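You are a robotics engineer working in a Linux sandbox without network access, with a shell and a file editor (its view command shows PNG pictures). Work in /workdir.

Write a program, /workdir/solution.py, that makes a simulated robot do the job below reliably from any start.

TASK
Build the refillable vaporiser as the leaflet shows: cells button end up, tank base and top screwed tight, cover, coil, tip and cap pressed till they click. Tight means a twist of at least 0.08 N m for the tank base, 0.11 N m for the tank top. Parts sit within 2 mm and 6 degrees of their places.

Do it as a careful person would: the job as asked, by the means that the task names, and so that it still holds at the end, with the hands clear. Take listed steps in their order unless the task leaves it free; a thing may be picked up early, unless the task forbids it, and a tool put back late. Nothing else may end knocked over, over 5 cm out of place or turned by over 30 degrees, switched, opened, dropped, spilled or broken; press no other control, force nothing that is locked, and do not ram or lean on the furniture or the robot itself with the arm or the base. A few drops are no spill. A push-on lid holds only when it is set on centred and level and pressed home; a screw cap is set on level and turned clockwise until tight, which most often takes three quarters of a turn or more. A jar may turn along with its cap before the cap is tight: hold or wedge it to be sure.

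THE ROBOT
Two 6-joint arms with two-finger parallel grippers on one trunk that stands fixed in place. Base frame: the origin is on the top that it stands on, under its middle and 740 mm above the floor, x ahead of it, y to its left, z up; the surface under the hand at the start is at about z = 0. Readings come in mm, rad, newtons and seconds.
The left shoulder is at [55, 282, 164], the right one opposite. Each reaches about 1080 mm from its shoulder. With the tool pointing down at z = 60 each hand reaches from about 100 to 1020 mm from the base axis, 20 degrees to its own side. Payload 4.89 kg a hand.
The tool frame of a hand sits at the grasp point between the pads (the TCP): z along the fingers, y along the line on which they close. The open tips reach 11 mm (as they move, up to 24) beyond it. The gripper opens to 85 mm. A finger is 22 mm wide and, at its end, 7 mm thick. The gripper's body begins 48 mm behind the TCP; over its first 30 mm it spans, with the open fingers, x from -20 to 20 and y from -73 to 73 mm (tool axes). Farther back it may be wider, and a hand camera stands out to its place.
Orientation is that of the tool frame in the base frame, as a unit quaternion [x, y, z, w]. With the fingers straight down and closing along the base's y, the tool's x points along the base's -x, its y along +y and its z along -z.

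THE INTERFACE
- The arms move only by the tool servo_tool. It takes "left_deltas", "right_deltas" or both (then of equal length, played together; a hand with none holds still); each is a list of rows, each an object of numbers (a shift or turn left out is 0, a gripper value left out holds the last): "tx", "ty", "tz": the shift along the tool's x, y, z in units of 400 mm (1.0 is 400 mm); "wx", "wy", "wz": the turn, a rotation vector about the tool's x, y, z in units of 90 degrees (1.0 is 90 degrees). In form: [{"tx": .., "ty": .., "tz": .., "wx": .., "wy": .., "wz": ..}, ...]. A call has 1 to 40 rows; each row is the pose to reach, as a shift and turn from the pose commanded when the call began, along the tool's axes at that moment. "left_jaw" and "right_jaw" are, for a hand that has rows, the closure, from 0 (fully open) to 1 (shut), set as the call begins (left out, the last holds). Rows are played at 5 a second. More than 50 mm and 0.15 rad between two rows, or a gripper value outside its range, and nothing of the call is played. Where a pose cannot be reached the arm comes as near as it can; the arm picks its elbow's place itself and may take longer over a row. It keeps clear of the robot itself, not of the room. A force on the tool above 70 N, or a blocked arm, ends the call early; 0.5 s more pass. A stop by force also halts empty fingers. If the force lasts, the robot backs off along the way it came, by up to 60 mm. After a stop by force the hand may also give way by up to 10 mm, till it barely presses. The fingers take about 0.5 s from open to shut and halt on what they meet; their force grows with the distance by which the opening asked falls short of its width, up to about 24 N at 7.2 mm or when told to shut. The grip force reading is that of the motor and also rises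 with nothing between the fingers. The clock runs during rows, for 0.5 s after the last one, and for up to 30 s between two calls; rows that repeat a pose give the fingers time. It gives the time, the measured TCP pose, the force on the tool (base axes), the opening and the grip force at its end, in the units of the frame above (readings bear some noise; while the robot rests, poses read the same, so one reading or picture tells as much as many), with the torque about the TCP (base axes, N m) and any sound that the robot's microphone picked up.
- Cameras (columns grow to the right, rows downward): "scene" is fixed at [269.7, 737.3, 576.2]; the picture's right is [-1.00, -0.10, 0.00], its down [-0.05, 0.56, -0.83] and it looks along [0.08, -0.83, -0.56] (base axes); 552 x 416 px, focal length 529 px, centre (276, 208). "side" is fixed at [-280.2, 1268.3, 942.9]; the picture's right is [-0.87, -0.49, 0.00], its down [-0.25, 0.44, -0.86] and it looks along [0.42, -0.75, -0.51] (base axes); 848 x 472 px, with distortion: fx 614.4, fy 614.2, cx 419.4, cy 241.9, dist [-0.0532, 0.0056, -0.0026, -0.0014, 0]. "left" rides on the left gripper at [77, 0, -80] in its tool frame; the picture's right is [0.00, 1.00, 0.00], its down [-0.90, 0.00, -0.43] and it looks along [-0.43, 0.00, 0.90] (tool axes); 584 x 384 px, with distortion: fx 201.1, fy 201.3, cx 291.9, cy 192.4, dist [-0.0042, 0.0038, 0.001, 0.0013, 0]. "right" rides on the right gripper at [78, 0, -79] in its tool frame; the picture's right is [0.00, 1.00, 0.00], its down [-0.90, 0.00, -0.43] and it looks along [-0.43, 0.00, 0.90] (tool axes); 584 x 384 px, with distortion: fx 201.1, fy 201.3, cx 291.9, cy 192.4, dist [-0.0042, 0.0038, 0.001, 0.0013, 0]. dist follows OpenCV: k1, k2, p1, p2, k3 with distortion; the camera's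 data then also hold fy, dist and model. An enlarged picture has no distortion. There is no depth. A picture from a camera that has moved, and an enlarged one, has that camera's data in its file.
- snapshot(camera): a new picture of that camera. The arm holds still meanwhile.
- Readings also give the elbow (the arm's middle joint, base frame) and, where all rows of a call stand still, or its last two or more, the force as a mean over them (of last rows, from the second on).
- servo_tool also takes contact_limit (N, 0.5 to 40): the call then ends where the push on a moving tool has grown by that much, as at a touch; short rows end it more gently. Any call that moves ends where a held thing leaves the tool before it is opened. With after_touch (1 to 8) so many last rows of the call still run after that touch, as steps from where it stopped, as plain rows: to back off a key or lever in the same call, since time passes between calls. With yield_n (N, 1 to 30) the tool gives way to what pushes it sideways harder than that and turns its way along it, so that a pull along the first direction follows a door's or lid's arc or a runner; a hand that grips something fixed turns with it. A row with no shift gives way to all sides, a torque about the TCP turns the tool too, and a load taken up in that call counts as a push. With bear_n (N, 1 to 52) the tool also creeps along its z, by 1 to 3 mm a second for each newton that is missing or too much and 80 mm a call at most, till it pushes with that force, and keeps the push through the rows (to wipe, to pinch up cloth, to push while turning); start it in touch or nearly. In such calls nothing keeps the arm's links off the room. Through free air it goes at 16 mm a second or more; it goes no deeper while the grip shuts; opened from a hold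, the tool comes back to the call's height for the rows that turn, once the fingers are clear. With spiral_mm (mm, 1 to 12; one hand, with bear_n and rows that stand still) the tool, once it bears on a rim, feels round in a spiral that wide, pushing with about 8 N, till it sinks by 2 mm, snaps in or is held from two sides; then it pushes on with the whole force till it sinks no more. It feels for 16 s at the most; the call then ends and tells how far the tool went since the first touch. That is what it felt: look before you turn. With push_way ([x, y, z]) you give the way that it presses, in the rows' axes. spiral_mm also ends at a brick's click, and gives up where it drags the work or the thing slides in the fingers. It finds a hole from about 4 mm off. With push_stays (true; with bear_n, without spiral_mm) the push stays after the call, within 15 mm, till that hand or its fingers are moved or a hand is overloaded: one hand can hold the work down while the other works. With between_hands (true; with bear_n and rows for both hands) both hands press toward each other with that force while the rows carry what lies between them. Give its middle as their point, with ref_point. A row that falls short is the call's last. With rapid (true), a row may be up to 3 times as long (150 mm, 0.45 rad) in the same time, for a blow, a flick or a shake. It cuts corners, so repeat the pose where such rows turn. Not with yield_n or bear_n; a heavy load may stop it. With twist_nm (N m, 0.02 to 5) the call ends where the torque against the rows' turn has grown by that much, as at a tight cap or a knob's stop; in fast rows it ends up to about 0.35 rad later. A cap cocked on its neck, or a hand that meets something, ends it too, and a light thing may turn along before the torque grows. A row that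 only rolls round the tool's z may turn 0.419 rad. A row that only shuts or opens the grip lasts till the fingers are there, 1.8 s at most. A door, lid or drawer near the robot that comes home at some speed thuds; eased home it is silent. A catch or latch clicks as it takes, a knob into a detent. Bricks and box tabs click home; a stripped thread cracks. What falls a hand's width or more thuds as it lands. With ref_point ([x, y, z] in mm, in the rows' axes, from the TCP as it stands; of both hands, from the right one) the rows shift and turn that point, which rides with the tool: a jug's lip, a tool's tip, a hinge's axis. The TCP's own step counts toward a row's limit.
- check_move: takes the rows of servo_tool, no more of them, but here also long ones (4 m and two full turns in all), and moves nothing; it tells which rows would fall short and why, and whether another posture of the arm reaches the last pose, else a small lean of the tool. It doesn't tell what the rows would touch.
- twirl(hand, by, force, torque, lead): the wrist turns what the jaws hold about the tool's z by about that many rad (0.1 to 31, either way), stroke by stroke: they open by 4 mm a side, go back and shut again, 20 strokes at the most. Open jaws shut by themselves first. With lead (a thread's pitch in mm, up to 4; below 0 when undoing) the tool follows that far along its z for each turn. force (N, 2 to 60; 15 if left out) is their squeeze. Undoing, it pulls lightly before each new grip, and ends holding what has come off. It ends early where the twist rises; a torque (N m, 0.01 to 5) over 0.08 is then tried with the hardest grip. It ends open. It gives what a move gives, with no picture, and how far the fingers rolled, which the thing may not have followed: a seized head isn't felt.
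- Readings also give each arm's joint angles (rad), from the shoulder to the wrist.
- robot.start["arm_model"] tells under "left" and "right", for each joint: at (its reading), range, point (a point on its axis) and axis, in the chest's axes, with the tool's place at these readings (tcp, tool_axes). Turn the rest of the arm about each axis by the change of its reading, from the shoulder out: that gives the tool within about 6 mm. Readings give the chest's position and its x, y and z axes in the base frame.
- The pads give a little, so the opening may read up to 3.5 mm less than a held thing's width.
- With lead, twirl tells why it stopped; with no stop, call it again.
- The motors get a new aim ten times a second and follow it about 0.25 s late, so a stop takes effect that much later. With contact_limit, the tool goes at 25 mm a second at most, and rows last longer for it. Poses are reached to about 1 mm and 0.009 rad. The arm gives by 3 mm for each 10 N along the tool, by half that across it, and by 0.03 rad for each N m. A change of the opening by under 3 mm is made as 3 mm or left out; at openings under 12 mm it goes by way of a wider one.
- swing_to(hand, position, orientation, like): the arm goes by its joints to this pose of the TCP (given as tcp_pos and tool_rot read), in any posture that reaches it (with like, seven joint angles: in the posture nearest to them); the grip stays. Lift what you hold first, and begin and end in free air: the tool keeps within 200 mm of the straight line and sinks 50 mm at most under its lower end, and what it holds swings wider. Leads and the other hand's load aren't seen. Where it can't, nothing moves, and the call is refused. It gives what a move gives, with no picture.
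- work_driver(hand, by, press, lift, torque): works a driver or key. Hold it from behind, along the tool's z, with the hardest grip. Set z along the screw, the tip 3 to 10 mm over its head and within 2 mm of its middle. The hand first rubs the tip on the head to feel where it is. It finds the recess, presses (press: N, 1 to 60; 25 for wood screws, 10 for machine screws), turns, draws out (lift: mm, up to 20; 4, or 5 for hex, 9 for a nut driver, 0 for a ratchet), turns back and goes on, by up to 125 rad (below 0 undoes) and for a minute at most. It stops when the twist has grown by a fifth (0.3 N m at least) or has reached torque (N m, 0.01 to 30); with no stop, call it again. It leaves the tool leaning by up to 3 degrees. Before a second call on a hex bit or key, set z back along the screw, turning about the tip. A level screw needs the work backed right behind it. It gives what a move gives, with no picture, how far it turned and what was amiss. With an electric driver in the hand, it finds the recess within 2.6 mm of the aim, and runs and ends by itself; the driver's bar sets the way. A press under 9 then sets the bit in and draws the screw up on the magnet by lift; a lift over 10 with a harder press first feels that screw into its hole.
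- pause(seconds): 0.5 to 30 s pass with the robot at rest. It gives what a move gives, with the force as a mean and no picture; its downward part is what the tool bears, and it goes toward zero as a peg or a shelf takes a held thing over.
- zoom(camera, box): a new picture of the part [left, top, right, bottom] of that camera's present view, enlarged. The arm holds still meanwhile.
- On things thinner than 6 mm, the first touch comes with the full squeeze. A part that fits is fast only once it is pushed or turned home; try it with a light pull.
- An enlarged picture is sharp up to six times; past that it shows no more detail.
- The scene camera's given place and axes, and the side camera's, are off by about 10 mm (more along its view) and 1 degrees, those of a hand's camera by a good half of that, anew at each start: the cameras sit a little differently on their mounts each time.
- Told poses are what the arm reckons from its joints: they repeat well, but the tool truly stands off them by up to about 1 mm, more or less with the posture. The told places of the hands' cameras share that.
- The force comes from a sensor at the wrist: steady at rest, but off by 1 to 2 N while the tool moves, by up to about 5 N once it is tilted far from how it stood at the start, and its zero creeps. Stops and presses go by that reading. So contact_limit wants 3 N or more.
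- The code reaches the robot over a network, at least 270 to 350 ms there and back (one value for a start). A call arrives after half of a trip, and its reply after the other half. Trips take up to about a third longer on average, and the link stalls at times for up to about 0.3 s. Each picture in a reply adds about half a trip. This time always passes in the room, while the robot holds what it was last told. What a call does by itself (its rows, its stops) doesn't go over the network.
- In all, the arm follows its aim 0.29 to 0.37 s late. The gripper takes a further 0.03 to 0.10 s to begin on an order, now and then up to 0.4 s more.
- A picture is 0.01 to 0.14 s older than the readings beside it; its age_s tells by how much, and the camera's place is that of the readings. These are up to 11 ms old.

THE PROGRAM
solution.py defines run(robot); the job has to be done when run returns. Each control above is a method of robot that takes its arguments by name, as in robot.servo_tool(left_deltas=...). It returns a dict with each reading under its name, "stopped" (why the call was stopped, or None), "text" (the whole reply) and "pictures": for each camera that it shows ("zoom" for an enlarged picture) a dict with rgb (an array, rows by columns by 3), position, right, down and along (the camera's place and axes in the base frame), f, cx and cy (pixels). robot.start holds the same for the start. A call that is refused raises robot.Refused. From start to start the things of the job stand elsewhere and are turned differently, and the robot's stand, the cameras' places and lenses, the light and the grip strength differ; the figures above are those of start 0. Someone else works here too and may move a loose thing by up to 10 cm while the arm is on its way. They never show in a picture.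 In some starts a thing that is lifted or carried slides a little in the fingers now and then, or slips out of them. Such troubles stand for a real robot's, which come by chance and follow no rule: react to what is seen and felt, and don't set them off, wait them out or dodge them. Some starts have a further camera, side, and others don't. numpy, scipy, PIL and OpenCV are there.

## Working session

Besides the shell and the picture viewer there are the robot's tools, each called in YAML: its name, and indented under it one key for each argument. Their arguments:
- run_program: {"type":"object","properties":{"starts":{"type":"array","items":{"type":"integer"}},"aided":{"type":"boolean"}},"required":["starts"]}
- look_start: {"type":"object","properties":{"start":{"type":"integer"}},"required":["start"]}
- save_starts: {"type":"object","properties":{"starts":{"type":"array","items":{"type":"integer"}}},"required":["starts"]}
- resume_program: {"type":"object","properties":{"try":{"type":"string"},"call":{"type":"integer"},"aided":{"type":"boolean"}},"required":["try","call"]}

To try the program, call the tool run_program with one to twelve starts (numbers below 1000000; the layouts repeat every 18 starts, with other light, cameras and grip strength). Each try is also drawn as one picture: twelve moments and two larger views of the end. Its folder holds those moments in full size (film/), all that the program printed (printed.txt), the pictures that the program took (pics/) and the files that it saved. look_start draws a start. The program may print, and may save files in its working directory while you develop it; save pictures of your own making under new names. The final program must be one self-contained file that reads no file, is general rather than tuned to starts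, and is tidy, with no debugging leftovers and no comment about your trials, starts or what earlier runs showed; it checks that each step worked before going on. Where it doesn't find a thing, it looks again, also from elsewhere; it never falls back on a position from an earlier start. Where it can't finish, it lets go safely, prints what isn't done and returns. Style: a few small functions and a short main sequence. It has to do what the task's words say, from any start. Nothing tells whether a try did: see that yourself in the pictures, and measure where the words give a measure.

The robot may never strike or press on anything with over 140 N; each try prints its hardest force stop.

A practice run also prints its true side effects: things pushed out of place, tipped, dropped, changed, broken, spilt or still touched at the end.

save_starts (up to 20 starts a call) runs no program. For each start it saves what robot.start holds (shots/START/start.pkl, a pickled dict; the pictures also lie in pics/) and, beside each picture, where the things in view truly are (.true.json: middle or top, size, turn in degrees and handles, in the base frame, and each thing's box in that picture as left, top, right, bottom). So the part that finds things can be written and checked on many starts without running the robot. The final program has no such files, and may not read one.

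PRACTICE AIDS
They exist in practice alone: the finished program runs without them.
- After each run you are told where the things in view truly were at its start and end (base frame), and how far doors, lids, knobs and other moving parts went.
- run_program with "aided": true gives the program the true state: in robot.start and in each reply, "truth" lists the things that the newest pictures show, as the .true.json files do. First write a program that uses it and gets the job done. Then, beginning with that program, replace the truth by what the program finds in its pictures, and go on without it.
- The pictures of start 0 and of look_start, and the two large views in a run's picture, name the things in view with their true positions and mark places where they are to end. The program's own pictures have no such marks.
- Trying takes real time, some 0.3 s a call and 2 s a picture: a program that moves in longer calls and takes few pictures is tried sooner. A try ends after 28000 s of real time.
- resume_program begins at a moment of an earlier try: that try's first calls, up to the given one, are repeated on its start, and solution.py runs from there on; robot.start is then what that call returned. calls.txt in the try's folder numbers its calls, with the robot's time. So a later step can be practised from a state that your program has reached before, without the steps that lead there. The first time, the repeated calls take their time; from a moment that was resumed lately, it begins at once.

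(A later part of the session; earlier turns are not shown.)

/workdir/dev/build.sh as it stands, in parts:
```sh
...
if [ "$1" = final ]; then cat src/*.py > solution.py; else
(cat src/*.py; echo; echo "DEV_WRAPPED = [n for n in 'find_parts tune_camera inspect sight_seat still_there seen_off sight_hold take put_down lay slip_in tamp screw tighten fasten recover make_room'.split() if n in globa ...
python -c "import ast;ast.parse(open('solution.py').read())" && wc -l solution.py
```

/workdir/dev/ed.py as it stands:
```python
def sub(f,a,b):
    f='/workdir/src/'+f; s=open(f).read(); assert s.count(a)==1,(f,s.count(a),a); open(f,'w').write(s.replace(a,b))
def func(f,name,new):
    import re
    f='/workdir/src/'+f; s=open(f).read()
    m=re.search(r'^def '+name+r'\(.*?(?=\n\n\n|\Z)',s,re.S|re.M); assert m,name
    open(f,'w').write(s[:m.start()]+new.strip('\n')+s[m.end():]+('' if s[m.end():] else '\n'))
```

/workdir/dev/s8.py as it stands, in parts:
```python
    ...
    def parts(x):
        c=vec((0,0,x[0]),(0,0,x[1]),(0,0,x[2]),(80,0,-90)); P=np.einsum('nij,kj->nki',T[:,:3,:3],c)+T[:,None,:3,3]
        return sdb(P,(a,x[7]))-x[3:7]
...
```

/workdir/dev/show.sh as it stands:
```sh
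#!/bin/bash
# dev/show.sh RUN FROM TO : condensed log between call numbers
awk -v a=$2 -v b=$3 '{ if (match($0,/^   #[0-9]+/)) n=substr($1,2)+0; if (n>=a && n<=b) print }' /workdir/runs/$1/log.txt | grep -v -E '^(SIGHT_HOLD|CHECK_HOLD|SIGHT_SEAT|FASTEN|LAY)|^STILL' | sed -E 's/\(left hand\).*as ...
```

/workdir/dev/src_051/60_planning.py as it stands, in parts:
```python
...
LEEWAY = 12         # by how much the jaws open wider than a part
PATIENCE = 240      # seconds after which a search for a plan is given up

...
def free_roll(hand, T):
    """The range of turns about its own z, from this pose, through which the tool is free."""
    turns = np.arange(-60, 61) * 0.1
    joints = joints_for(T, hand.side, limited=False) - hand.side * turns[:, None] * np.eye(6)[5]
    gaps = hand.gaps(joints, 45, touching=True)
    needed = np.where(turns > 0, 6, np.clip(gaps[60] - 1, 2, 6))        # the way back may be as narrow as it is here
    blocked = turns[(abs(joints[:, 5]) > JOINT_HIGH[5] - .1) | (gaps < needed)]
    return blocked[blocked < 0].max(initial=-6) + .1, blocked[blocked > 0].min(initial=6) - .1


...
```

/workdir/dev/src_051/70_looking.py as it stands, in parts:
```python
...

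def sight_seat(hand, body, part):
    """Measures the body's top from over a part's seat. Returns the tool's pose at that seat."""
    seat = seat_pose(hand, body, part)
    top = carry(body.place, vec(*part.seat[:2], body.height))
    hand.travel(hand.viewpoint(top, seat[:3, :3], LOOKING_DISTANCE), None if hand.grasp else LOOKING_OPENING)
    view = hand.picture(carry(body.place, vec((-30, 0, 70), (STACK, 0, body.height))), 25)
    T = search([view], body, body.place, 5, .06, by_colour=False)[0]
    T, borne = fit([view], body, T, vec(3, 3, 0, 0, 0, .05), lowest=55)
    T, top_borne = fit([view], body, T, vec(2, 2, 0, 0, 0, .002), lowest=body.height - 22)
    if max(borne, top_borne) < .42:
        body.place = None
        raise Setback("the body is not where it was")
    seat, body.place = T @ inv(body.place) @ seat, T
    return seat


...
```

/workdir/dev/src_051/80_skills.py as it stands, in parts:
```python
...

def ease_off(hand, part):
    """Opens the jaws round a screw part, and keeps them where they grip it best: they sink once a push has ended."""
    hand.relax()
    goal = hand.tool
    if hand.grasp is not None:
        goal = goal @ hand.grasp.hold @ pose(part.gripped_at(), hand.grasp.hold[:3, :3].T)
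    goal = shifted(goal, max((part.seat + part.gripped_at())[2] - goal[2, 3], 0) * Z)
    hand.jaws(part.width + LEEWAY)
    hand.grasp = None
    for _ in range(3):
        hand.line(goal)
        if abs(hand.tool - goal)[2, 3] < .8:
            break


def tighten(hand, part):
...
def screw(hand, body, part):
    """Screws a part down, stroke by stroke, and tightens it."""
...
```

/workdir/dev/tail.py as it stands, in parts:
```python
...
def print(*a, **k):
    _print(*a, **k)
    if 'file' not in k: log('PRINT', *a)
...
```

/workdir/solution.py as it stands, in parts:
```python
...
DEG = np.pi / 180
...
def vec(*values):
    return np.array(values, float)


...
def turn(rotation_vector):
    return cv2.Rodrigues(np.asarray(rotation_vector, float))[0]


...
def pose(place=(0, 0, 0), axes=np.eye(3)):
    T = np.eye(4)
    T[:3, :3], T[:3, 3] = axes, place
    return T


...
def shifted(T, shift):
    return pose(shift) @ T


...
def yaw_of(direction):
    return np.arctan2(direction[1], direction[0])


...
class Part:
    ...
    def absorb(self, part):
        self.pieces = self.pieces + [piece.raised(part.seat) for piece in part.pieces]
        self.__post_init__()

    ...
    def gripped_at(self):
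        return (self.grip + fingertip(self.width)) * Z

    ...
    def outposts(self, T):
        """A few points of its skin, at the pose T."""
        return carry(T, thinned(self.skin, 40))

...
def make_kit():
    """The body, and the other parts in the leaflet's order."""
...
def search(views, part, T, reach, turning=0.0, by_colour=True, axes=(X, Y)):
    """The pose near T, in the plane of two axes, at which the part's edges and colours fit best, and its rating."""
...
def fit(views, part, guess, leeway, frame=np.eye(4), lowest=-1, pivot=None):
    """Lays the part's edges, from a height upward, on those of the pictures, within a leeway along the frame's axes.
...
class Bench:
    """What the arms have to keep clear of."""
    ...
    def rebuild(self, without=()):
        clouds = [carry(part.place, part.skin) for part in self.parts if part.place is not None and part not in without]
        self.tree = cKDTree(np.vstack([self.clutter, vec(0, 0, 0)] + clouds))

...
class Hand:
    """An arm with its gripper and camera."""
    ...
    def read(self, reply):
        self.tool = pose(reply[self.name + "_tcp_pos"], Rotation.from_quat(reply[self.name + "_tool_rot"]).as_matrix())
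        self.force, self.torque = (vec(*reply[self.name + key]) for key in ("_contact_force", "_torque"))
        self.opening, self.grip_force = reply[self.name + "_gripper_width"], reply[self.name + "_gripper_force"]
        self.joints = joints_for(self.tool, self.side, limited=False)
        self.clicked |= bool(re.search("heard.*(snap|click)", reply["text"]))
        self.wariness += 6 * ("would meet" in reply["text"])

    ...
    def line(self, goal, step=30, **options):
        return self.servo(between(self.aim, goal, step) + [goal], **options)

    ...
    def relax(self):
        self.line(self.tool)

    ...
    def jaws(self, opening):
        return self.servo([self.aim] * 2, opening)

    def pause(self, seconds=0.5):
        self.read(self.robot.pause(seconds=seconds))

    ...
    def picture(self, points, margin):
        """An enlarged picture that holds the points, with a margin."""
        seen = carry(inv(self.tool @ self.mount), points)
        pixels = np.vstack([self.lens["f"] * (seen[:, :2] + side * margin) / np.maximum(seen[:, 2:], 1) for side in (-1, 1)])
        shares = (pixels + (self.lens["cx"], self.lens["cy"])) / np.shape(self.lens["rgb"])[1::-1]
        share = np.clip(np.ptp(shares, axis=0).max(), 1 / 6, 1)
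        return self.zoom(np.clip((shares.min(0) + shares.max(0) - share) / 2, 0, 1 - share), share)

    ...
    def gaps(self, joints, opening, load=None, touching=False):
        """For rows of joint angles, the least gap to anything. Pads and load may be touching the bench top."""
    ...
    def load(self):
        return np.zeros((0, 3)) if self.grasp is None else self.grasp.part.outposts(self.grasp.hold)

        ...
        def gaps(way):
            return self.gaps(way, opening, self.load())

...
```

resume_program:
  try: "051_start90"
  call: 428
  aided: true

```text
start 90: the program ran to its end; ended at 906 s after 18 calls; force stops 0; side effects: none; picture: runs/054_start90/film.png
truly, at the start (base frame, mm): vaporiser body middle [365.0, 113.0, 38.0], turned 58.0 degrees; battery cell middle [327.0, 284.0, 33.0], turned 132.0 degrees; battery cell middle [287.0, 39.0, 33.0], turned -77.0 degrees; air ring middle [334.0, -79.0, 17.0], turned -89.0 degrees; seal ring middle [334.0, -131.0, 16.0], turned -90.0 degrees; tank tube middle [252.0, 110.0, 13.0], turned 132.0 degrees; cell cover middle [447.0, 291.0, 8.0], turned -8.0 degrees; tank base middle [245.0, -107.0, 15.0], turned 160.0 degrees; heating coil middle [405.0, 29.0, 6.0], turned -63.0 degrees; tank top middle [467.0, -205.0, 12.0], turned 139.0 degrees; drip tip middle [105.0, -83.0, 8.0], turned 130.0 degrees; dust cap middle [233.0, -22.0, 7.0], turned 60.0 degrees; dosing plunger middle [384.0, 406.0, 63.0], turned -90.0 degrees; dosing plunger middle [384.0, 450.0, 63.0], turned -90.0 degrees; dosing plunger middle [384.0, 494.0, 63.0], turned -90.0 degrees; leaflet middle [618.0, 68.0, 133.0], turned -94.0 degrees
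truly, at the end (base frame, mm): vaporiser body middle [370.0, 111.0, 38.0], turned 66.0 degrees; battery cell middle [368.0, 107.0, 39.0], turned 139.0 degrees; battery cell middle [358.0, 85.0, 39.0], turned -26.0 degrees; air ring middle [380.0, 134.0, 89.0], turned -114.0 degrees; seal ring middle [380.0, 135.0, 95.0], turned -37.0 degrees; tank tube middle [380.0, 134.0, 110.0], turned -173.0 degrees; cell cover middle [363.0, 96.0, 68.0], turned 65.0 degrees; tank base middle [380.0, 134.0, 87.0], turned -135.0 degrees; heating coil middle [380.0, 134.0, 106.0], turned 117.0 degrees; tank top middle [380.0, 134.0, 123.0], turned 175.0 degrees; drip tip middle [105.0, -83.0, 8.0], turned 130.0 degrees; dust cap middle [233.0, -22.0, 7.0], turned 60.0 degrees; leaflet middle [618.0, 68.0, 133.0], turned -94.0 degrees; dosing plunger middle [384.0, 406.0, 63.0], turned -90.0 degrees; dosing plunger middle [384.0, 450.0, 63.0], turned -90.0 degrees; thumb nut middle [294.0, 415.0, 9.0], turned -90.0 degrees
] T [0.12, -0.14, -0.04] w 29.6 44.3 body [369.0, 111.0, 38.0] 0 63.0 top [381.0, 134.0, 125.0] 0
 [380.2 134.2 150. ] yaw -90 lean [0.1 0.1] F [-0.8, -0.5, 0.7] T [0.07, -0.1, -0.01] w 60.8 0.1 body [369.0, 111.0, 38.0] 0 63.0 top [381.0, 134.0, 125.0] 0
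 [380.3 134.2 150. ] yaw -90 lean [0.1 0.1] F [-0.9, -0.6, 0.9] T [0.08, -0.12, -0.03] w 60.8 0.0 body [369.0, 111.0, 38.0] 0 63.0 top [381.0, 134.0, 125.0] 0
 [380.3 134.3 149.7] yaw -129 lean [0.3 0.5] F [-1.0, -0.8, 1.1] T [0.13, -0.13, -0.02] w 60.8 0.1 body [369.0, 111.0, 38.0] 0 63.0 top [381.0, 134.0, 125.0] 0
stroke 1
 [380.4 134.5 149.9] yaw -129 lean [0.3 0.5] F [-0.7, 0.8, 1.7] T [0.15, -0.18, -0.03] w 30.0 36.4 body [369.0, 111.0, 38.0] 0 64.0 top [381.0, 134.0, 125.0] 0
 [380.2 134.1 148.9] yaw -90 lean [0.2 0. ] F [-2.6, 1.3, 9.1] T [0.14, -0.16, -0.02] w 29.6 35.7 body [369.0, 111.0, 38.0] 0 63.0 top [381.0, 134.0, 124.0] 0
 [380.1 134.1 148.9] yaw -90 lean [0.2 0. ] F [-1.2, 0.0, 1.4] T [0.07, -0.18, -0.03] w 29.6 35.9 body [369.0, 111.0, 38.0] 0 63.0 top [381.0, 134.0, 124.0] 0
 [380.2 134.1 148.9] yaw -90 lean [0.2 0. ] F [-1.4, -0.6, 1.4] T [0.09, -0.18, -0.03] w 60.8 0.0 body [369.0, 111.0, 38.0] 0 63.0 top [381.0, 134.0, 124.0] 0
 [380.2 134.1 148.9] yaw -90 lean [0.2 0. ] F [-1.5, -0.4, 1.0] T [0.05, -0.2, -0.03] w 60.8 0.0 body [369.0, 111.0, 38.0] 0 63.0 top [381.0, 134.0, 124.0] 0
 [380.3 134.2 149. ] yaw -129 lean [0.2 0.2] F [-1.7, -0.6, 0.9] T [0.1, -0.21, -0.03] w 60.8 0.0 body [369.0, 111.0, 38.0] 0 63.0 top [381.0, 134.0, 124.0] 0
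stroke 2
 [380.3 134.4 149.4] yaw -129 lean [0.2 0.3] F [-1.6, 0.2, 2.1] T [0.19, -0.18, -0.01] w 30.0 36.5 body [369.0, 112.0, 38.0] 0 63.0 top [380.0, 134.0, 124.0] 0
 [380.3 133.9 148.5] yaw -3 lean [0.2 0.2] F [-1.9, -0.3, 1.5] T [0.07, -0.22, -0.12] w 30.0 36.6 body [370.0, 111.0, 38.0] 0 65.0 top [380.0, 134.0, 123.0] 0
 [380.4 133.8 148.5] yaw -2 lean [0.2 0.2] F [-1.9, -0.9, 0.9] T [0.07, -0.19, -0.05] w 30.0 36.6 body [370.0, 111.0, 38.0] 0 65.0 top [380.0, 134.0, 123.0] 0
 [380.4 133.8 148.5] yaw -2 lean [0.2 0.2] F [-1.5, -1.0, 0.7] T [0.14, -0.2, -0.02] w 59.7 0.1 body [370.0, 111.0, 38.0] 0 66.0 top [380.0, 134.0, 123.0] 0
 [380.4 133.8 148.5] yaw -2 lean [0.2 0.2] F [-1.4, -0.9, 0.5] T [0.13, -0.18, -0.02] w 59.7 0.0 body [370.0, 111.0, 38.0] 0 66.0 top [380.0, 134.0, 123.0] 0
 [381.3 134.5 148.2] yaw -118 lean [0.1 0.1] F [-1.5, -1.0, 0.7] T [0.15, -0.19, -0.03] w 59.7 0.0 body [370.0, 111.0, 38.0] 0 66.0 top [380.0, 134.0, 123.0] 0
```

```bash
cd /workdir; cat > dev/tail_walk2.py <<'E'

np.set_printoptions(precision=1, suppress=True, linewidth=200)
def run(robot):
    body, *parts = make_kit(); bench = Bench([body]); bench.rebuild()
    robot.start["pictures"] = {n: dict(rgb=np.zeros((384,584,3)), f=201.1, cx=292, cy=192) for n in ("left", "right")}
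    hand, other = Hand(robot, "left", bench), Hand(robot, "right", bench); hand.other, other.other = other, hand
    part = parts[8]; read = hand.read
    def show(tag, r):
        T = {t['name']: t for t in r.get('truth') or []}
        b, t = T['vaporiser body'], T['tank top']
        print(tag, vec(*r['left_tcp_pos']), 'yaw %.0f' % np.degrees(yaw_of(hand.tool[:3, 1])), 'lean', hand.tool[:2, 2] * 57.3, 'F', r['left_contact_force'], 'T', r['left_torque'], 'w', r['left_gripper_width'], r['left_gripper_force'], 'body', b['centre'], b['tilt'], b['yaw'], 'top', t['centre'], t['tilt'], t['yaw'])
    def reading(r): read(r); show('', r)
    hand.read = reading; show('start', robot.start)
    hand.relax(); hand.jaws(60); hand.pause()
E
cat src/*.py dev/tail_walk2.py > solution.py
```

```text
(no output)
```

resume_program:
  try: "051_start90"
  call: 436
  aided: true

```text
start 90: the program ran to its end; ended at 887 s after 3 calls; force stops 0; side effects: none; picture: runs/055_start90/film.png
truly, at the start (base frame, mm): vaporiser body middle [365.0, 113.0, 38.0], turned 58.0 degrees; battery cell middle [327.0, 284.0, 33.0], turned 132.0 degrees; battery cell middle [287.0, 39.0, 33.0], turned -77.0 degrees; air ring middle [334.0, -79.0, 17.0], turned -89.0 degrees; seal ring middle [334.0, -131.0, 16.0], turned -90.0 degrees; tank tube middle [252.0, 110.0, 13.0], turned 132.0 degrees; cell cover middle [447.0, 291.0, 8.0], turned -8.0 degrees; tank base middle [245.0, -107.0, 15.0], turned 160.0 degrees; heating coil middle [405.0, 29.0, 6.0], turned -63.0 degrees; tank top middle [467.0, -205.0, 12.0], turned 139.0 degrees; drip tip middle [105.0, -83.0, 8.0], turned 130.0 degrees; dust cap middle [233.0, -22.0, 7.0], turned 60.0 degrees; dosing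 plunger middle [384.0, 406.0, 63.0], turned -90.0 degrees; dosing plunger middle [384.0, 450.0, 63.0], turned -90.0 degrees; dosing plunger middle [384.0, 494.0, 63.0], turned -90.0 degrees; leaflet middle [618.0, 68.0, 133.0], turned -94.0 degrees
truly, at the end (base frame, mm): vaporiser body middle [371.0, 118.0, 38.0], turned 65.0 degrees; air ring middle [381.0, 141.0, 89.0], turned -114.0 degrees; seal ring middle [382.0, 141.0, 95.0], turned -39.0 degrees; tank tube middle [381.0, 141.0, 110.0], turned -177.0 degrees; cell cover middle [364.0, 103.0, 68.0], turned 65.0 degrees; tank base middle [381.0, 141.0, 87.0], turned -135.0 degrees; heating coil middle [381.0, 141.0, 106.0], turned 117.0 degrees; tank top middle [381.0, 141.0, 124.0], turned 40.0 degrees; drip tip middle [105.0, -83.0, 8.0], turned 130.0 degrees; dust cap middle [233.0, -22.0, 7.0], turned 60.0 degrees; leaflet middle [618.0, 68.0, 133.0], turned -94.0 degrees; dosing plunger middle [384.0, 406.0, 63.0], turned -90.0 degrees; dosing plunger middle [384.0, 450.0, 63.0], turned -90.0 degrees; thumb nut middle [294.0, 415.0, 9.0], turned -90.0 degrees; dosing plunger middle [384.0, 494.0, 63.0], turned -90.0 degrees; thumb nut middle [294.0, 485.0, 9.0], turned -90.0 degrees
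start [379.7 134.  149.6] yaw -95 lean [0.1 0.5] F [-2.2, 1.3, 9.0] T [0.12, -0.05, -0.01] w 29.6 44.1 body [369.0, 111.0, 38.0] 0 64.0 top [381.0, 134.0, 124.0] 0 38.0
 [379.8 134.  149.5] yaw -95 lean [0.3 0.4] F [-2.2, 1.1, 9.3] T [0.13, -0.06, -0.03] w 29.6 45.2 body [369.0, 111.0, 38.0] 0 64.0 top [381.0, 134.0, 124.0] 0 38.0
 [379.7 134.  149.6] yaw -95 lean [0.3 0.4] F [-1.2, -0.6, 1.0] T [0.09, -0.16, -0.02] w 60.4 0.0 body [371.0, 118.0, 38.0] 0 65.0 top [381.0, 141.0, 124.0] 0 40.0
 [379.7 134.  149.6] yaw -95 lean [0.3 0.4] F [-1.5, -0.5, 0.9] T [0.08, -0.2, -0.03] w 60.4 0.0 body [371.0, 118.0, 38.0] 0 65.0 top [381.0, 141.0, 124.0] 0 40.0
```

```bash
cd /workdir; cat > dev/cling.py <<'E'
import re,glob,sys,collections
H=collections.Counter()
for d in sorted(sum((glob.glob(f'/workdir/runs/{a}*') for a in sys.argv[1:]),[])):
    try: L=open(d+'/log.txt').read().split('\n')
    except: continue
    prev=None; mode=''
    for l in L:
        if re.match('[A-Z]',l): mode=l[:40]
        m=re.match(r'   #(\d+) t\d+ l\d+ (.*?) p (\S+) (\S+) (\S+) F (\S+) (\S+) (\S+) Tz \S+ w (\S+) (\S+)',l)
        if not m: continue
        w,g=float(m[9]),float(m[10])
        if prev and 'jaw' in m[2] and w>prev[0]+4 and prev[1]>.5:
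            H[g]+=1
            if g>=.3: print(d.split('/')[-1],mode,l[:130])
        prev=(w,g)
print(sorted(H.items()))
E
python dev/cling.py 041 043 044 045 046 047 048 051; dev/show.sh 051_start107 330 346 | tail -n 22
```

```text
041_start49 SCREW body tank top cpu 199    #514 t1088 l2 jaw=42 p 135.5 137.7 149.6 F -1.1 -2.1 -0.5 Tz -0.02 w 42.4 0.3 
051_start101 FASTEN body seal ring cpu 168    #379 t794 l2 jaw=40.8 p 161.2 49.6 125.4 F 0.9 0.5 1.3 Tz 0.0 w 41.1 0.3 
051_start101 SCREW body tank top cpu 182    #471 t1012 l2 jaw=42 p 163.8 50.4 148.9 F -0.4 1 -0.3 Tz 0.01 w 42.0 0.6 
051_start101 TIGHTEN tank top cpu 183    #481 t1028 l2 jaw=42 p 163.3 50.4 148.1 F 0 0.2 1.1 Tz 0.0 w 42.0 0.4 
051_start90 SCREW body tank top cpu 150    #438 t887 l2 jaw=42 p 380.1 135.1 150.8 F -0.5 1.9 1.7 Tz -0.03 w 42.8 1.0 
[(0.0, 578), (0.1, 537), (0.2, 68), (0.3, 2), (0.4, 1), (0.6, 1), (1.0, 1)]
 fit k[91] sight_seat body borne 0.73 moved [ 0.02 -0.01 0. ] 0.0deg -> [235.3 101.8 0. ] yaw -110.1 (vs truth@332 [0.3 0.8 0. ] tilt 0 yaw -110.0)
 grasp building=True pitch -0>0 w 28.8 at [ 284.5 -130. 37.3] yaw -90
INSPECT seal ring
 #333 t674 l9 jaw=45 p 285.2 -203.6 155.3 F 0.3 0.7 0.2 w 44.8 0.1 
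 #335 t676 l5 jaw=45 p 285.4 -100.2 129.2 F 0.9 -0.3 0.1 w 44.8 0.0 
 identify seal ring 0.40 [ 284.1 -130. 14. ] yaw 0.0 (vs truth@336 [ 0.1 1. -0.2] tilt 0 yaw -90.0)
 measure k[92, 93] seal ring 0:0.53 0:0.28 [ 284.1 -130.4 14. ] yaw 0.0 (vs truth@336 [ 0.1 0.6 -0.2] tilt 0 yaw -90.0)
 #337 check_move every row is in reach
 grasp building=True pitch -0>0 w 28.8 at [ 284.1 -130.4 37.3] yaw -90
TAKE
 #338 t680 l5 jaw=40.8 p 283.9 -130 57 F 0.6 -0.6 0.9 w 40.9 0.1 
 fit k[94] still_there seal ring borne 0.48 moved [ 0.19 0.16 -0.08] 0.0deg -> [ 284.3 -130.2 13.9] yaw -0.0 z[0.0, -0.0, 1.0] (vs truth@339 [ 0.3 0.8 -0.3] tilt 0 yaw -9
 #340 t682 l5 contact=5 p 283.8 -129.9 36.7 F 0.5 -1.3 0.8 w 40.9 0.0 
 fit k[95] still_there seal ring borne 0.48 moved [ 0.15 0.21 -0.1 ] 0.0deg -> [ 284.3 -130.2 13.9] yaw -0.0 z[0.0, -0.0, 1.0] (vs truth@341 [ 0.3 0.8 -0.3] tilt 0 yaw -9
 fit k[96] sight_hold seal ring borne 0.47 moved [-0.02 0.15 0.41] 0.1deg -> [ 284.3 -130.4 13.6] yaw 0.0 z[-0.0, 0.003, 1.0] (vs truth@342 [ 0.3 0.6 -0.6] tilt 0 yaw -90
 fit k[97] sight_hold seal ring borne 0.45 moved [-0.02 0.15 -0.07] 0.2deg -> [ 284.3 -130.4 13.6] yaw 0.0 z[-0.0, 0.004, 1.0] (vs truth@342 [ 0.3 0.6 -0.6] tilt 0 yaw -9
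 #343 t686 l2 jaw=27.3 p 284 -129.9 36.9 F 0.2 -0.5 0 w 28.7 4.3 
 #344 t688 l4 p 284.3 -130.9 56.9 F 0.7 -0.2 -0.4 w 28.7 4.7 
 #345 t690 l13 p 282.5 -104.2 201.3 F 0.7 -0.7 0.2 w 27.3 0.0 stopped in row 5 the held thing left the tool
PRINT Setback: the left arm fell short:  the held thing left the tool; the commanded pose is now the measured one
RECOVER body
 #346 t691 l2 jaw=40.8 p 282.5 -104.1 201.3 F 0.3 -0.5 0 w 41.3 0.1 
```

```bash
cd /workdir; dev/show.sh 051_start101 460 490; dev/show.sh 051_start107 392 402 | cut -c1-150;  dev/show.sh 051_start107 470 484 | cut -c1-150; dev/show.sh 051_start107 653 668 | cut -c1-150
```

```text
 #460 t973 l2 p 162.5 49.4 149.5 F 0.3 0.3 1.1 w 42.5 0.0 
 #461 t978 l17 p 162.5 49.4 149.5 F -0.4 -0.4 1 w 42.5 0.0 
 #462 t979 l2 jaw=21 p 162.3 49.4 149.7 F -0.5 0.2 0.8 w 29.9 43.4 
 #463 t990 l31 bear=9 twist=0.07 p 162.6 49.1 148.8 F -1.3 1.8 9.1 w 29.9 43.4 
 #464 t992 l2 p 162.9 49.9 149.7 F 0.1 -0.4 0.5 w 29.9 43.7 
 #465 t995 l2 jaw=42 p 162.9 49.9 149.7 F 0.6 -0.1 0.8 w 42.5 0.0 
 #466 t996 l2 p 163.1 50.2 150.4 F 0.1 -0.2 0.7 w 42.5 0.0 
 #467 t1001 l17 p 163 50.3 150.1 F 0.1 0.2 0.9 w 42.5 0.1 
 #468 t1002 l2 jaw=21 p 162.8 50.2 150.4 F -1.5 -0.6 2 w 29.9 35.9 
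 #469 t1010 l31 bear=9 twist=0.07 p 164.2 50.2 149.2 F 1.2 1.3 1.8 Tz -0.05 w 29.9 35.5 stopped in row 24 the torque grew by the amount asked
 #470 t1011 l2 p 164 50.2 149.2 F 1.1 1.6 1.1 w 29.9 36.0 
 #471 t1012 l2 jaw=42 p 163.8 50.4 148.9 F -0.4 1 -0.3 w 42.0 0.6 
 #472 t1014 l2 p 163.8 50.4 148.9 F -0.2 0.9 -0.5 w 42.0 0.5 
 #473 t1016 l3 p 163.9 50.4 148.9 F -0.3 0.9 -0.6 w 42.0 0.3 
TIGHTEN tank top
 #474 t1017 l0 seconds=0.5 p 163.9 50.4 148.8 F 0 1.1 -0.5 w 42.0 0.5 
 #475 t1019 l2 jaw=21 p 163.7 50.1 149.8 F -1 -0.2 0.8 w 29.9 35.3 
 #476 t1020 l3 bear=13 p 162.2 50.6 148.5 F -6.8 3.7 12.1 Tz 0.05 w 29.9 35.1 
 #477 t1022 l3 bear=14 p 162.5 50.7 148.1 F -5.5 4.9 15.8 Tz 0.12 w 29.9 35.2 
 #478 t1024 l3 bear=15 p 162.9 50.5 147.9 F -4.7 3.5 15.1 Tz 0.16 w 29.9 35.3 
 #479 t1025 l3 bear=16 p 163.4 50.7 147.8 F -4.3 4.1 15.1 Tz 0.2 w 29.9 35.8 
 #480 t1026 l2 p 163.5 50.3 148.1 F 0.1 2 0.8 w 29.9 35.3 
 #481 t1028 l2 jaw=42 p 163.3 50.4 148.1 F 0 0.2 1.1 w 42.0 0.4 
 #482 t1030 l2 p 163.5 49.4 147.8 F 0.3 0.6 1.2 w 42.0 0.3 
TAMP body tank top
 #483 t1031 l3 p 163.3 49.9 174.6 F 0.5 0.4 0.8 w 42.0 0.0 
 #484 t1033 l2 jaw=0 p 163.3 49.8 174.6 F 0.2 0.6 1 w 0.0 34.8 
 #485 t1034 l2 p 164.2 48.7 174.6 F 0 0.3 1.3 w 0.0 34.7 
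 #486 t1037 l11 contact=4 p 163.3 48.8 158.9 F 0 0.3 1.9 w 0.0 34.5 stopped in row 11 changed by as much as was asked
 #487 t1040 l8 bear=9 p 163.3 48.6 158.8 F -1.2 1.7 9.5 w 0.0 33.9 
 #488 t1041 l2 p 163.1 48.4 159.9 F 0.2 0.5 1.3 w 0.0 34.2 
 #489 t1043 l3 p 163.2 49.7 174.9 F 0.6 0.2 0.4 w 0.0 34.2 
 #490 t1044 l3 p 163.2 50 200.6 F 0.3 0.1 0.8 w 0.0 34.3 
INSPECT body
 #393 check_move every row is in reach
 grasp building=True pitch -0>0 w 15.8 at [ 320.9 -209.2 23.3] yaw -150
TAKE
 #394 t793 l5 jaw=40.8 p 320.9 -209.2 43.3 F 0.3 -0.2 0.4 w 40.9 0.1 
 fit k[104] still_there seal ring borne 0.32 moved [-0.1 -0.23 0.1 ] 0.0deg -> [ 320.8 -209.5 0.1] yaw -0.0 z[-0.0, 0.0, 1.0] (vs truth@395 [ 0.8 0.5 
 search still_there seal ring 0.38 off [-0.1 -0.5 0.2] n 395
 #396 t796 l5 contact=5 p 320.8 -209.1 23.4 F 0.1 -0.3 0.2 w 40.9 0.1 
 fit k[105] still_there seal ring borne 0.34 moved [-0.16 -0.1 0.09] 0.0deg -> [ 320.7 -209.3 0.1] yaw -0.0 z[-0.0, 0.0, 1.0] (vs truth@397 [ 0.7 0.7 
 search still_there seal ring 0.35 off [-0.4 -0.6 0.3] n 397
 fit k[106] sight_hold seal ring borne 0.32 moved [ 0. -0.08 -0.24] 0.5deg -> [ 320.9 -209.2 0.2] yaw -0.0 z[-0.008, -0.005, 1.0] (vs truth@398 [ 0.9 
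 fit k[107] sight_hold seal ring borne 0.32 moved [-0.01 0.13 -0.32] 0.1deg -> [ 321.8 -208.9 2.4] yaw -0.3 z[-0.132, -0.075, 0.988] (vs truth@398 [1.
 #399 t799 l2 jaw=14.3 p 320.7 -209.2 24.4 F -0.1 0.6 3 w 15.0 4.4 
 #400 t800 l3 p 320.5 -209.2 43.7 F 0 -0.7 -0.1 w 15.0 3.7 
 #401 t803 l17 p 321 -203.5 190.3 F 0.4 -0.7 -0.7 w 14.0 0.1 heard: thud | stopped in row 6 the held thing left the tool
PRINT Setback: the left arm fell short:  the held thing left the tool; the commanded pose is now the measured one
RECOVER body
 #402 t804 l2 jaw=40.8 p 321 -203.6 190.2 F 0.5 -0.9 -0.5 w 40.9 0.0 
 #470 t939 l3 p 225.9 78.1 138.5 F 0.8 -0.5 -0.3 w 47.2 0.1 
 #471 t941 l2 jaw=17 p 225.9 78.1 138.4 F 0.9 -0.5 -0.1 w 17.1 0.0 
 #472 t942 l2 p 226.9 77.5 138.4 F 0.7 -1 0.1 w 17.1 0.1 
 #473 t944 l9 contact=4 p 227.1 77.6 130.5 F 1 -0.3 1.2 w 17.1 0.1 stopped in row 6 changed by as much as was asked
 #474 t947 l8 bear=10 p 226.5 77.6 129.6 F -0.5 -0.1 8.8 w 17.5 0.4 
 #475 t949 l8 bear=20 p 226.8 76.8 128.7 F -3.8 0 19.8 w 16.8 8.9 
 #476 t951 l2 p 226.2 77.6 129.2 F 0.1 -0.4 2 w 17.5 0.5 stopped in row 2 the held thing left the tool
 #477 t952 l2 p 226.6 78.2 138.4 F 0.5 -0.1 -0.3 w 17.1 0.0 
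 #478 t956 l14 p 226.4 77.5 137.7 F 0.1 -0.9 0.5 w 17.1 0.0 
 #479 t958 l9 contact=4 p 227.3 77.4 125.9 F 0.4 -0.9 1.1 w 17.1 0.3 stopped in row 9 changed by as much as was asked
 #480 t961 l8 bear=10 p 227.6 77.2 125.7 F -1.3 1 11.6 w 17.8 1.5 
 #481 t963 l8 bear=20 p 227.8 76.9 125.5 F -2.3 2.2 19.4 w 17.8 2.2 
 #482 t965 l2 p 227.3 77 125.9 F 1.3 0.2 4.3 w 17.5 0.1 
 #483 t966 l2 p 226.1 78.4 137 F 0.7 -1 0 w 17.1 0.0 
 #484 t970 l14 p 226.5 79 137.5 F 1.5 -0.7 -0.1 w 17.1 0.1 
 #653 t1336 l6 contact=5 p 338.4 20.9 27.6 F 1 -0.4 0.4 w 31.8 0.1 
 fit k[171] still_there dust cap borne 0.80 moved [ 0.5 -0.25 -0.14] 0.0deg -> [338.3 20.7 -0.1] yaw -0.0 (vs truth@654 [ 0.3 0.7 -0.1] tilt 0 yaw 99.
 fit k[172] sight_hold dust cap borne 0.90 moved [-0.06 0.45 0.65] 0.2deg -> [338. 20.5 -0.7] yaw -0.0 z[0.003, 0.002, 1.0] (vs truth@655 [-0. 0.5 -0.
 fit k[173] sight_hold dust cap borne 0.90 moved [-0.06 0.45 0.16] 0.2deg -> [338. 20.5 -0.7] yaw -0.0 z[0.003, 0.002, 1.0] (vs truth@655 [-0. 0.5 -0.
 #656 t1338 l2 jaw=17.5 p 338.3 20.9 28.1 F 0.6 -0.5 1.5 w 17.8 3.0 
 #657 t1340 l4 p 337.2 21 52.3 F 0.9 -0.3 -0.6 w 17.8 2.0 
 #658 t1344 l12 p 229.2 75.4 192 F 1.1 -0.6 -0.1 w 17.1 0.0 heard: thud
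 fit k[174] still_there body borne 0.58 moved [ 0.15 -0.06 -0.01] 0.0deg -> [241.3 98.5 -0. ] yaw -116.7 z[-0.0, 0.0, 1.0] (vs truth@657 [ 0.3 0.5 -0.
PRINT Setback: the dust cap has slipped out
RECOVER body
 #660 t1346 l2 jaw=32.5 p 229.3 75.4 192.2 F 1 -0.3 -0.1 w 31.8 0.0 
 #661 t1348 l4 p 229.2 75.7 231.7 F 0.7 -0.5 -0.7 Tz -0.05 w 31.8 0.0 
 #662 t1351 l6 jaw=45 p 197.6 9.7 291.1 F 0.9 -0.1 -0.3 w 45.1 0.1 
 search sight_seat body 0.64 off [0. 0.3 0. ] n 663
 fit k[175] sight_seat body borne 0.65 moved [-0.12 -0.03 0. ] 0.1deg -> [241. 98.8 0. ] yaw -116.6 (vs truth@657 [-0. 0.8 0. ] tilt 0 yaw -117.0)
 fit k[176] sight_seat body borne 0.62 moved [0.01 0.07 0. ] 0.0deg -> [241. 98.8 0. ] yaw -116.6 (vs truth@657 [0. 0.8 0. ] tilt 0 yaw -117.0)
 #664 t1355 l7 jaw=38.5 p 230.1 76 198.2 F 1.3 -0.7 0.5 w 38.1 0.0 
TAMP body dust cap
 #665 t1356 l2 p 230 75.7 192.5 F 1.6 -0.5 0.4 w 38.1 0.1 
 #666 t1358 l2 jaw=0 p 230 75.7 192.6 F 1.4 -0.4 0.5 w 0.0 25.9 
 #667 t1359 l2 p 230 75.7 192.6 F 1.6 -0.6 0.5 w 0.0 26.2 
 #668 t1363 l11 contact=4 p 229 75.6 174.7 F 1.2 -1.2 1.9 w 0.0 23.7 
```

```bash
cd /workdir; python - <<'E'
s=open('dev/tail_walk2.py').read().replace("    hand.relax(); hand.jaws(60); hand.pause()\n","    hand.aim = hand.tool @ pose(3.7 * Z); hand.relax()\n")
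open('dev/tail_walk3.py','w').write(s.replace("'yaw %.0f' % np.degrees(yaw_of(hand.tool[:3, 1])), 'lean', hand.tool[:2, 2] * 57.3, ","").replace("'T', r['left_torque'], ",""))
E
(cat src/*.py dev/tail_walk3.py; echo "    for w in (33, 36, 39, 42, 46, 50, 58): hand.jaws(w)") > solution.py
```

```text
(no output)
```

resume_program:
  try: "051_start90"
  call: 436
  aided: true

```text
start 90: the program ran to its end; ended at 895 s after 8 calls; force stops 0; side effects: none; picture: runs/056_start90/film.png
truly, at the start (base frame, mm): vaporiser body middle [365.0, 113.0, 38.0], turned 58.0 degrees; battery cell middle [327.0, 284.0, 33.0], turned 132.0 degrees; battery cell middle [287.0, 39.0, 33.0], turned -77.0 degrees; air ring middle [334.0, -79.0, 17.0], turned -89.0 degrees; seal ring middle [334.0, -131.0, 16.0], turned -90.0 degrees; tank tube middle [252.0, 110.0, 13.0], turned 132.0 degrees; cell cover middle [447.0, 291.0, 8.0], turned -8.0 degrees; tank base middle [245.0, -107.0, 15.0], turned 160.0 degrees; heating coil middle [405.0, 29.0, 6.0], turned -63.0 degrees; tank top middle [467.0, -205.0, 12.0], turned 139.0 degrees; drip tip middle [105.0, -83.0, 8.0], turned 130.0 degrees; dust cap middle [233.0, -22.0, 7.0], turned 60.0 degrees; dosing plunger middle [384.0, 406.0, 63.0], turned -90.0 degrees; dosing plunger middle [384.0, 450.0, 63.0], turned -90.0 degrees; dosing plunger middle [384.0, 494.0, 63.0], turned -90.0 degrees; leaflet middle [618.0, 68.0, 133.0], turned -94.0 degrees
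truly, at the end (base frame, mm): vaporiser body middle [372.0, 118.0, 38.0], turned 64.0 degrees; air ring middle [383.0, 140.0, 89.0], turned -115.0 degrees; seal ring middle [384.0, 141.0, 95.0], turned -40.0 degrees; tank tube middle [383.0, 140.0, 110.0], turned -178.0 degrees; cell cover middle [365.0, 103.0, 68.0], turned 64.0 degrees; tank base middle [383.0, 141.0, 87.0], turned -136.0 degrees; heating coil middle [383.0, 141.0, 106.0], turned 116.0 degrees; tank top middle [383.0, 141.0, 124.0], turned 38.0 degrees; drip tip middle [105.0, -83.0, 8.0], turned 130.0 degrees; dust cap middle [233.0, -22.0, 7.0], turned 60.0 degrees; leaflet middle [618.0, 68.0, 133.0], turned -94.0 degrees; dosing plunger middle [384.0, 406.0, 63.0], turned -90.0 degrees; dosing plunger middle [384.0, 450.0, 63.0], turned -90.0 degrees; thumb nut middle [294.0, 415.0, 9.0], turned -90.0 degrees; dosing plunger middle [384.0, 494.0, 63.0], turned -90.0 degrees; thumb nut middle [294.0, 485.0, 9.0], turned -90.0 degrees
start [379.7 134.  149.6] F [-2.2, 1.3, 9.0] w 29.6 44.1 body [369.0, 111.0, 38.0] 0 64.0 top [381.0, 134.0, 124.0] 0 38.0
 [379.7 134.1 150.1] F [-1.3, -0.5, 1.2] w 29.6 45.1 body [369.0, 112.0, 39.0] 0 64.0 top [380.0, 134.0, 124.0] 0 38.0
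 [380.  134.7 152.1] F [-0.9, 2.2, 2.5] w 33.6 1.1 body [372.0, 117.0, 39.0] 2 65.0 top [381.0, 137.0, 126.0] 2 39.0
 [379.8 134.3 151.7] F [-0.7, 1.4, 1.5] w 36.9 1.4 body [372.0, 117.0, 39.0] 1 65.0 top [382.0, 138.0, 125.0] 1 39.0
 [380.3 135.1 150.8] F [-0.4, 1.3, 1.4] w 40.1 1.8 body [372.0, 118.0, 38.0] 0 64.0 top [383.0, 140.0, 124.0] 0 39.0
 [379.5 133.9 150.5] F [-1.6, 0.2, 0.7] w 43.1 0.2 body [372.0, 118.0, 38.0] 0 64.0 top [383.0, 141.0, 124.0] 0 38.0
 [379.6 133.9 150.4] F [-1.5, -0.7, 0.7] w 46.4 0.1 body [372.0, 118.0, 38.0] 0 64.0 top [383.0, 141.0, 124.0] 0 38.0
 [379.6 133.9 150.4] F [-1.4, -0.9, 0.6] w 50.4 0.0 body [372.0, 118.0, 38.0] 0 64.0 top [383.0, 141.0, 124.0] 0 38.0
 [379.5 133.9 150.4] F [-1.4, -0.7, 0.8] w 58.3 0.0 body [372.0, 118.0, 38.0] 0 64.0 top [383.0, 141.0, 124.0] 0 38.0
```

```bash
cd /workdir; python - <<'E'
import sys; sys.path.insert(0,'dev')
from ed import sub, func
sub('60_planning.py','''PATIENCE = 240 ''','''ROLLING_OPENING = 58    # of the jaws while they turn back round a screw part
PATIENCE = 240 ''')
sub('60_planning.py','gaps = hand.gaps(joints, 45, touching=True)','gaps = hand.gaps(joints, ROLLING_OPENING, touching=True)')
sub('70_looking.py','''def sight_seat(hand, body, part):''','''def drift(hand, part, T):
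    """By how much a new picture shows a standing part aside from a pose, where it clearly does."""
    view = hand.picture(part.outposts(T), 14)
    guesses = [T] + [search([view], part, shifted(T, z * Z), 10, by_colour=False)[0] for z in (-2, 0, 2)]
    near, *others = (fit([view], part, guess, vec(1, 1, 1.5, 0, 0, 0), lowest=4) for guess in guesses)
    found, borne = max(others, key=lambda pair: pair[1])
    shift = (found - T)[:3, 3] * (1, 1, 0)
    return shift * (norm(shift) > 2.5 and borne > max(.35, near[1] - .03))


def sight_seat(hand, body, part):''')
func('80_skills.py','ease_off','''def ease_off(hand, part):
    """Opens the jaws round a screw part, and brings them where they grip it best: both may shift as the hold ends."""
    hand.relax()
    goal = hand.tool
    if hand.grasp is not None:
        goal = goal @ hand.grasp.hold @ pose(part.gripped_at(), hand.grasp.hold[:3, :3].T)
    goal = shifted(goal, max((part.seat + part.gripped_at())[2] - goal[2, 3], 0) * Z)
    hand.jaws(ROLLING_OPENING)
    hand.grasp = None
    goal = shifted(goal, drift(hand, part, pose(goal[:3, 3] - part.gripped_at())))
    for _ in range(3):
        hand.line(goal)
        if abs(hand.tool - goal)[2, 3] < .8:
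            break
''')
import pickle,numpy as np
M=pickle.load(open('runs/051_start90/meta.pkl','rb')); m=[x for x in M if 'fit' in x][0]['mount']
open('dev/tail_walk4.py','w').write('''
def _run(robot):
    body, *parts = make_kit(); bench = Bench([body, parts[8]]); bench.level = 0; bench.board_edge[:] = 520
    robot.start["pictures"] = {n: dict(rgb=np.zeros((384,584,3)), f=201.1, cx=292, cy=192) for n in ("left", "right")}
    hand, other = Hand(robot, "left", bench), Hand(robot, "right", bench); hand.other, other.other = other, hand
    hand.mount = np.array(%r)
    for p in parts[:8]: body.absorb(p)
    body.place = pose((369, 110.7, 0), turn(64.4 * DEG * Z)); part = parts[8]
    hand.aim = hand.tool @ pose(3.7 * Z); STATE['in'] = ['x']
    ease_off(hand, part); screw(hand, body, part)
''' % m.tolist())
E
sed -i 's/seen_off sight_hold/seen_off drift sight_hold/' dev/build.sh; sed -n 1,12p src/60_planning.py; dev/build.sh; cat dev/tail_walk4.py >> solution.py
```

```text
# ------------------------------------------------------------------ planning

PITCHES = vec(-55, -40, -20, 0, 20, 35) * DEG
LEEWAY = 12         # by how much the jaws open wider than a part
ROLLING_OPENING = 58    # of the jaws while they turn back round a screw part
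PATIENCE = 240      # seconds after which a search for a plan is given up


@dataclass
class Grasp:
    """A way to take a part."""
    part: Part
1848 solution.py
```

resume_program:
  try: "051_start90"
  call: 436
  aided: true

```text
start 90: the program ran to its end; ended at 926 s after 24 calls; force stops 0; side effects: none; picture: runs/057_start90/film.png
truly, at the start (base frame, mm): vaporiser body middle [365.0, 113.0, 38.0], turned 58.0 degrees; battery cell middle [327.0, 284.0, 33.0], turned 132.0 degrees; battery cell middle [287.0, 39.0, 33.0], turned -77.0 degrees; air ring middle [334.0, -79.0, 17.0], turned -89.0 degrees; seal ring middle [334.0, -131.0, 16.0], turned -90.0 degrees; tank tube middle [252.0, 110.0, 13.0], turned 132.0 degrees; cell cover middle [447.0, 291.0, 8.0], turned -8.0 degrees; tank base middle [245.0, -107.0, 15.0], turned 160.0 degrees; heating coil middle [405.0, 29.0, 6.0], turned -63.0 degrees; tank top middle [467.0, -205.0, 12.0], turned 139.0 degrees; drip tip middle [105.0, -83.0, 8.0], turned 130.0 degrees; dust cap middle [233.0, -22.0, 7.0], turned 60.0 degrees; dosing plunger middle [384.0, 406.0, 63.0], turned -90.0 degrees; dosing plunger middle [384.0, 450.0, 63.0], turned -90.0 degrees; dosing plunger middle [384.0, 494.0, 63.0], turned -90.0 degrees; leaflet middle [618.0, 68.0, 133.0], turned -94.0 degrees
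truly, at the end (base frame, mm): vaporiser body middle [373.0, 125.0, 38.0], turned 64.0 degrees; air ring middle [384.0, 148.0, 89.0], turned -114.0 degrees; seal ring middle [384.0, 148.0, 95.0], turned -39.0 degrees; tank tube middle [384.0, 148.0, 110.0], turned -177.0 degrees; cell cover middle [366.0, 110.0, 68.0], turned 64.0 degrees; tank base middle [384.0, 148.0, 87.0], turned -136.0 degrees; heating coil middle [384.0, 148.0, 106.0], turned 116.0 degrees; tank top middle [384.0, 148.0, 123.0], turned 164.0 degrees; drip tip middle [105.0, -83.0, 8.0], turned 130.0 degrees; dust cap middle [233.0, -22.0, 7.0], turned 60.0 degrees; leaflet middle [618.0, 68.0, 133.0], turned -94.0 degrees; dosing plunger middle [384.0, 406.0, 63.0], turned -90.0 degrees; dosing plunger middle [384.0, 450.0, 63.0], turned -90.0 degrees; thumb nut middle [294.0, 415.0, 9.0], turned -90.0 degrees; dosing plunger middle [384.0, 494.0, 63.0], turned -90.0 degrees; thumb nut middle [294.0, 485.0, 9.0], turned -90.0 degrees
```

```bash
cd /workdir; d=$(ls -d runs/057*); sed -E 's/ z\[0.0, 0.0, 1.0\]//; s/ +/ /g' $d/log.txt | cut -c1-170
```

```text
 #1 t884 l2 p 379.7 134.1 150.1 F -1 -0.6 1.1 Tz -0.03 w 29.6 45.1 
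 #2 t887 l2 jaw=58 p 379.7 134.1 150.1 F -1.2 -0.4 0.7 Tz -0.02 w 58.3 0.1 
DRIFT tank top cpu 0
 search drift tank top 0.56 off [ 4.1 13.2 0. ] n 3
 search drift tank top 0.44 off [ 5.8 13.2 0. ] n 3
 search drift tank top 0.35 off [ 7.6 13.3 0. ] n 3
 fit k[0] drift tank top borne 0.08 moved [-0.18 0.06 -0.1 ] 0.0deg -> [379.5 134.2 113.3] yaw 0.0 (vs truth@3 [ -3.5 -12.8 1.3] tilt 0 yaw 41.0)
 fit k[1] drift tank top borne 0.70 moved [-0.4 0.08 -0.69] 0.0deg -> [383.4 147.4 110.7] yaw 0.0 (vs truth@3 [ 0.4 0.4 -1.3] tilt 0 yaw 41.0)
 fit k[2] drift tank top borne 0.70 moved [-2. 0.07 -2.58] 0.0deg -> [383.5 147.4 110.8] yaw 0.0 (vs truth@3 [ 0.5 0.4 -1.2] tilt 0 yaw 41.0)
 fit k[3] drift tank top borne 0.43 moved [-1.86 -0.01 -2.28] 0.0deg -> [385.5 147.4 113.1] yaw 0.0 (vs truth@3 [2.5 0.4 1.1] tilt 0 yaw 41.0)
 #4 t889 l2 p 383.7 147.6 151.2 F -1.1 -0.8 0.8 Tz -0.03 w 58.3 0.2 
 #5 t890 l2 p 383.7 147.5 151.1 F -1.2 -0.7 0.9 Tz -0.03 w 58.3 0.0 
 #6 t892 l2 p 383.7 147.5 149.9 F -1.2 -0.6 1 Tz -0.03 w 58.3 0.0 
SCREW body tank top cpu 1
 #7 t896 l17 p 383.9 147.6 150.3 F -1.5 -0.9 0.7 Tz -0.02 w 58.3 0.1 
 #8 t898 l2 jaw=21 p 383.7 147.4 150.4 F -2.1 -1.2 0.8 Tz -0.03 w 29.6 44.0 
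 #9 t905 l31 bear=9 twist=0.07 p 383.8 148 149.5 F -1.5 -0.4 1 Tz -0.1 w 29.6 43.6 stopped in row 21 the torque grew by the amount asked
 #10 t906 l2 p 383.8 147.9 149.5 F -1.6 -0.3 0.7 Tz -0.06 w 29.6 43.7 
 #11 t908 l2 jaw=58 p 383.8 147.9 149.5 F -1.2 -0.9 0.3 Tz -0.03 w 58.3 0.1 
DRIFT tank top cpu 1
 search drift tank top 0.52 off [-1. 1. 0.] n 12
 search drift tank top 0.40 off [-1.5 2.5 0. ] n 12
 search drift tank top 0.29 off [-2.2 4.1 0. ] n 12
 fit k[4] drift tank top borne 0.20 moved [-0.32 -0.51 -1.48] 0.0deg -> [383.5 147.4 111.3] yaw 0.0 (vs truth@12 [ 0.5 -0.6 0.3] tilt 0 yaw 180.0)
 fit k[5] drift tank top borne 0.67 moved [ 0.26 -0.88 -0.93] 0.0deg -> [383. 148. 109.8] yaw 0.0 (vs truth@12 [ 0. -0. -1.2] tilt 0 yaw 180.0)
 fit k[6] drift tank top borne 0.69 moved [ 0.63 -2.19 -2.61] 0.0deg -> [383. 148.2 110.1] yaw 0.0 (vs truth@12 [-0. 0.2 -0.9] tilt 0 yaw 180.0)
 fit k[7] drift tank top borne 0.67 moved [ 1.35 -3.62 -4.47] 0.0deg -> [382.9 148.4 110.3] yaw 0.0 (vs truth@12 [-0.1 0.4 -0.7] tilt 0 yaw 180.0)
 #13 t910 l2 p 383.8 147.9 149.5 F -1.5 -0.7 0.4 Tz -0.02 w 58.3 0.1 
 #14 t911 l3 p 383.8 147.9 149.5 F -1.3 -0.7 0.5 Tz -0.03 w 58.3 0.0 
TIGHTEN tank top cpu 1
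 #15 t912 l0 seconds=0.5 p 383.8 147.9 149.5 F -1.4 -0.8 0.7 Tz -0.03 w 58.3 0.0 
 #16 t915 l2 jaw=21 p 383.7 148 149.6 F -1.8 -0.4 0.5 Tz -0.03 w 29.6 43.9 
 #17 t916 l3 bear=13 p 384.5 147.8 149.9 F -4.2 0.9 14.1 Tz 0.06 w 29.6 44.2 
 #18 t918 l3 bear=14 p 384.7 147.6 149.9 F -2.8 2.4 13.6 Tz 0.11 w 29.6 44.1 
 #19 t919 l3 bear=15 p 384.9 147.6 149.9 F -2.4 2.3 13.6 Tz 0.11 w 29.6 44.1 
 #20 t921 l3 bear=16 p 384.9 147.7 149.8 F -2.7 2.4 16 Tz 0.15 w 29.6 44.3 
 #21 t922 l2 p 384.5 147.8 149.8 F -0.4 0.1 0.7 Tz 0.04 w 29.6 44.8 
 #22 t924 l2 jaw=58 p 384.5 147.8 149.8 F -1.5 -1 0.8 Tz -0.02 w 58.3 0.1 
DRIFT tank top cpu 1
 search drift tank top 0.50 off [-0.5 1. 0. ] n 23
 search drift tank top 0.39 off [-0.5 2.7 0. ] n 23
 search drift tank top 0.29 off [-1. 4.4 0. ] n 23
 fit k[8] drift tank top borne 0.21 moved [-0.22 -0.33 -1.24] 0.0deg -> [384.3 147.5 111.8] yaw 0.0 (vs truth@23 [ 0.3 -0.5 0.8] tilt 0 yaw 164.0)
 fit k[9] drift tank top borne 0.65 moved [ 0.14 -0.72 -0.95] 0.0deg -> [384.1 148.1 110.1] yaw 0.0 (vs truth@23 [ 0.1 0.1 -0.9] tilt 0 yaw 164.0)
 fit k[10] drift tank top borne 0.67 moved [ 0.14 -2.13 -2.57] 0.0deg -> [384.1 148.4 110.5] yaw 0.0 (vs truth@23 [ 0.1 0.4 -0.5] tilt 0 yaw 164.0)
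 fit k[11] drift tank top borne 0.64 moved [ 0.61 -3.66 -4.43] 0.0deg -> [384.1 148.5 110.6] yaw 0.0 (vs truth@23 [ 0.1 0.5 -0.4] tilt 0 yaw 164.0)
 #24 t926 l2 p 383.3 147.6 149.7 F -1.3 -0.8 0.8 Tz -0.03 w 58.3 0.0 
END cpu 1.32797174
```

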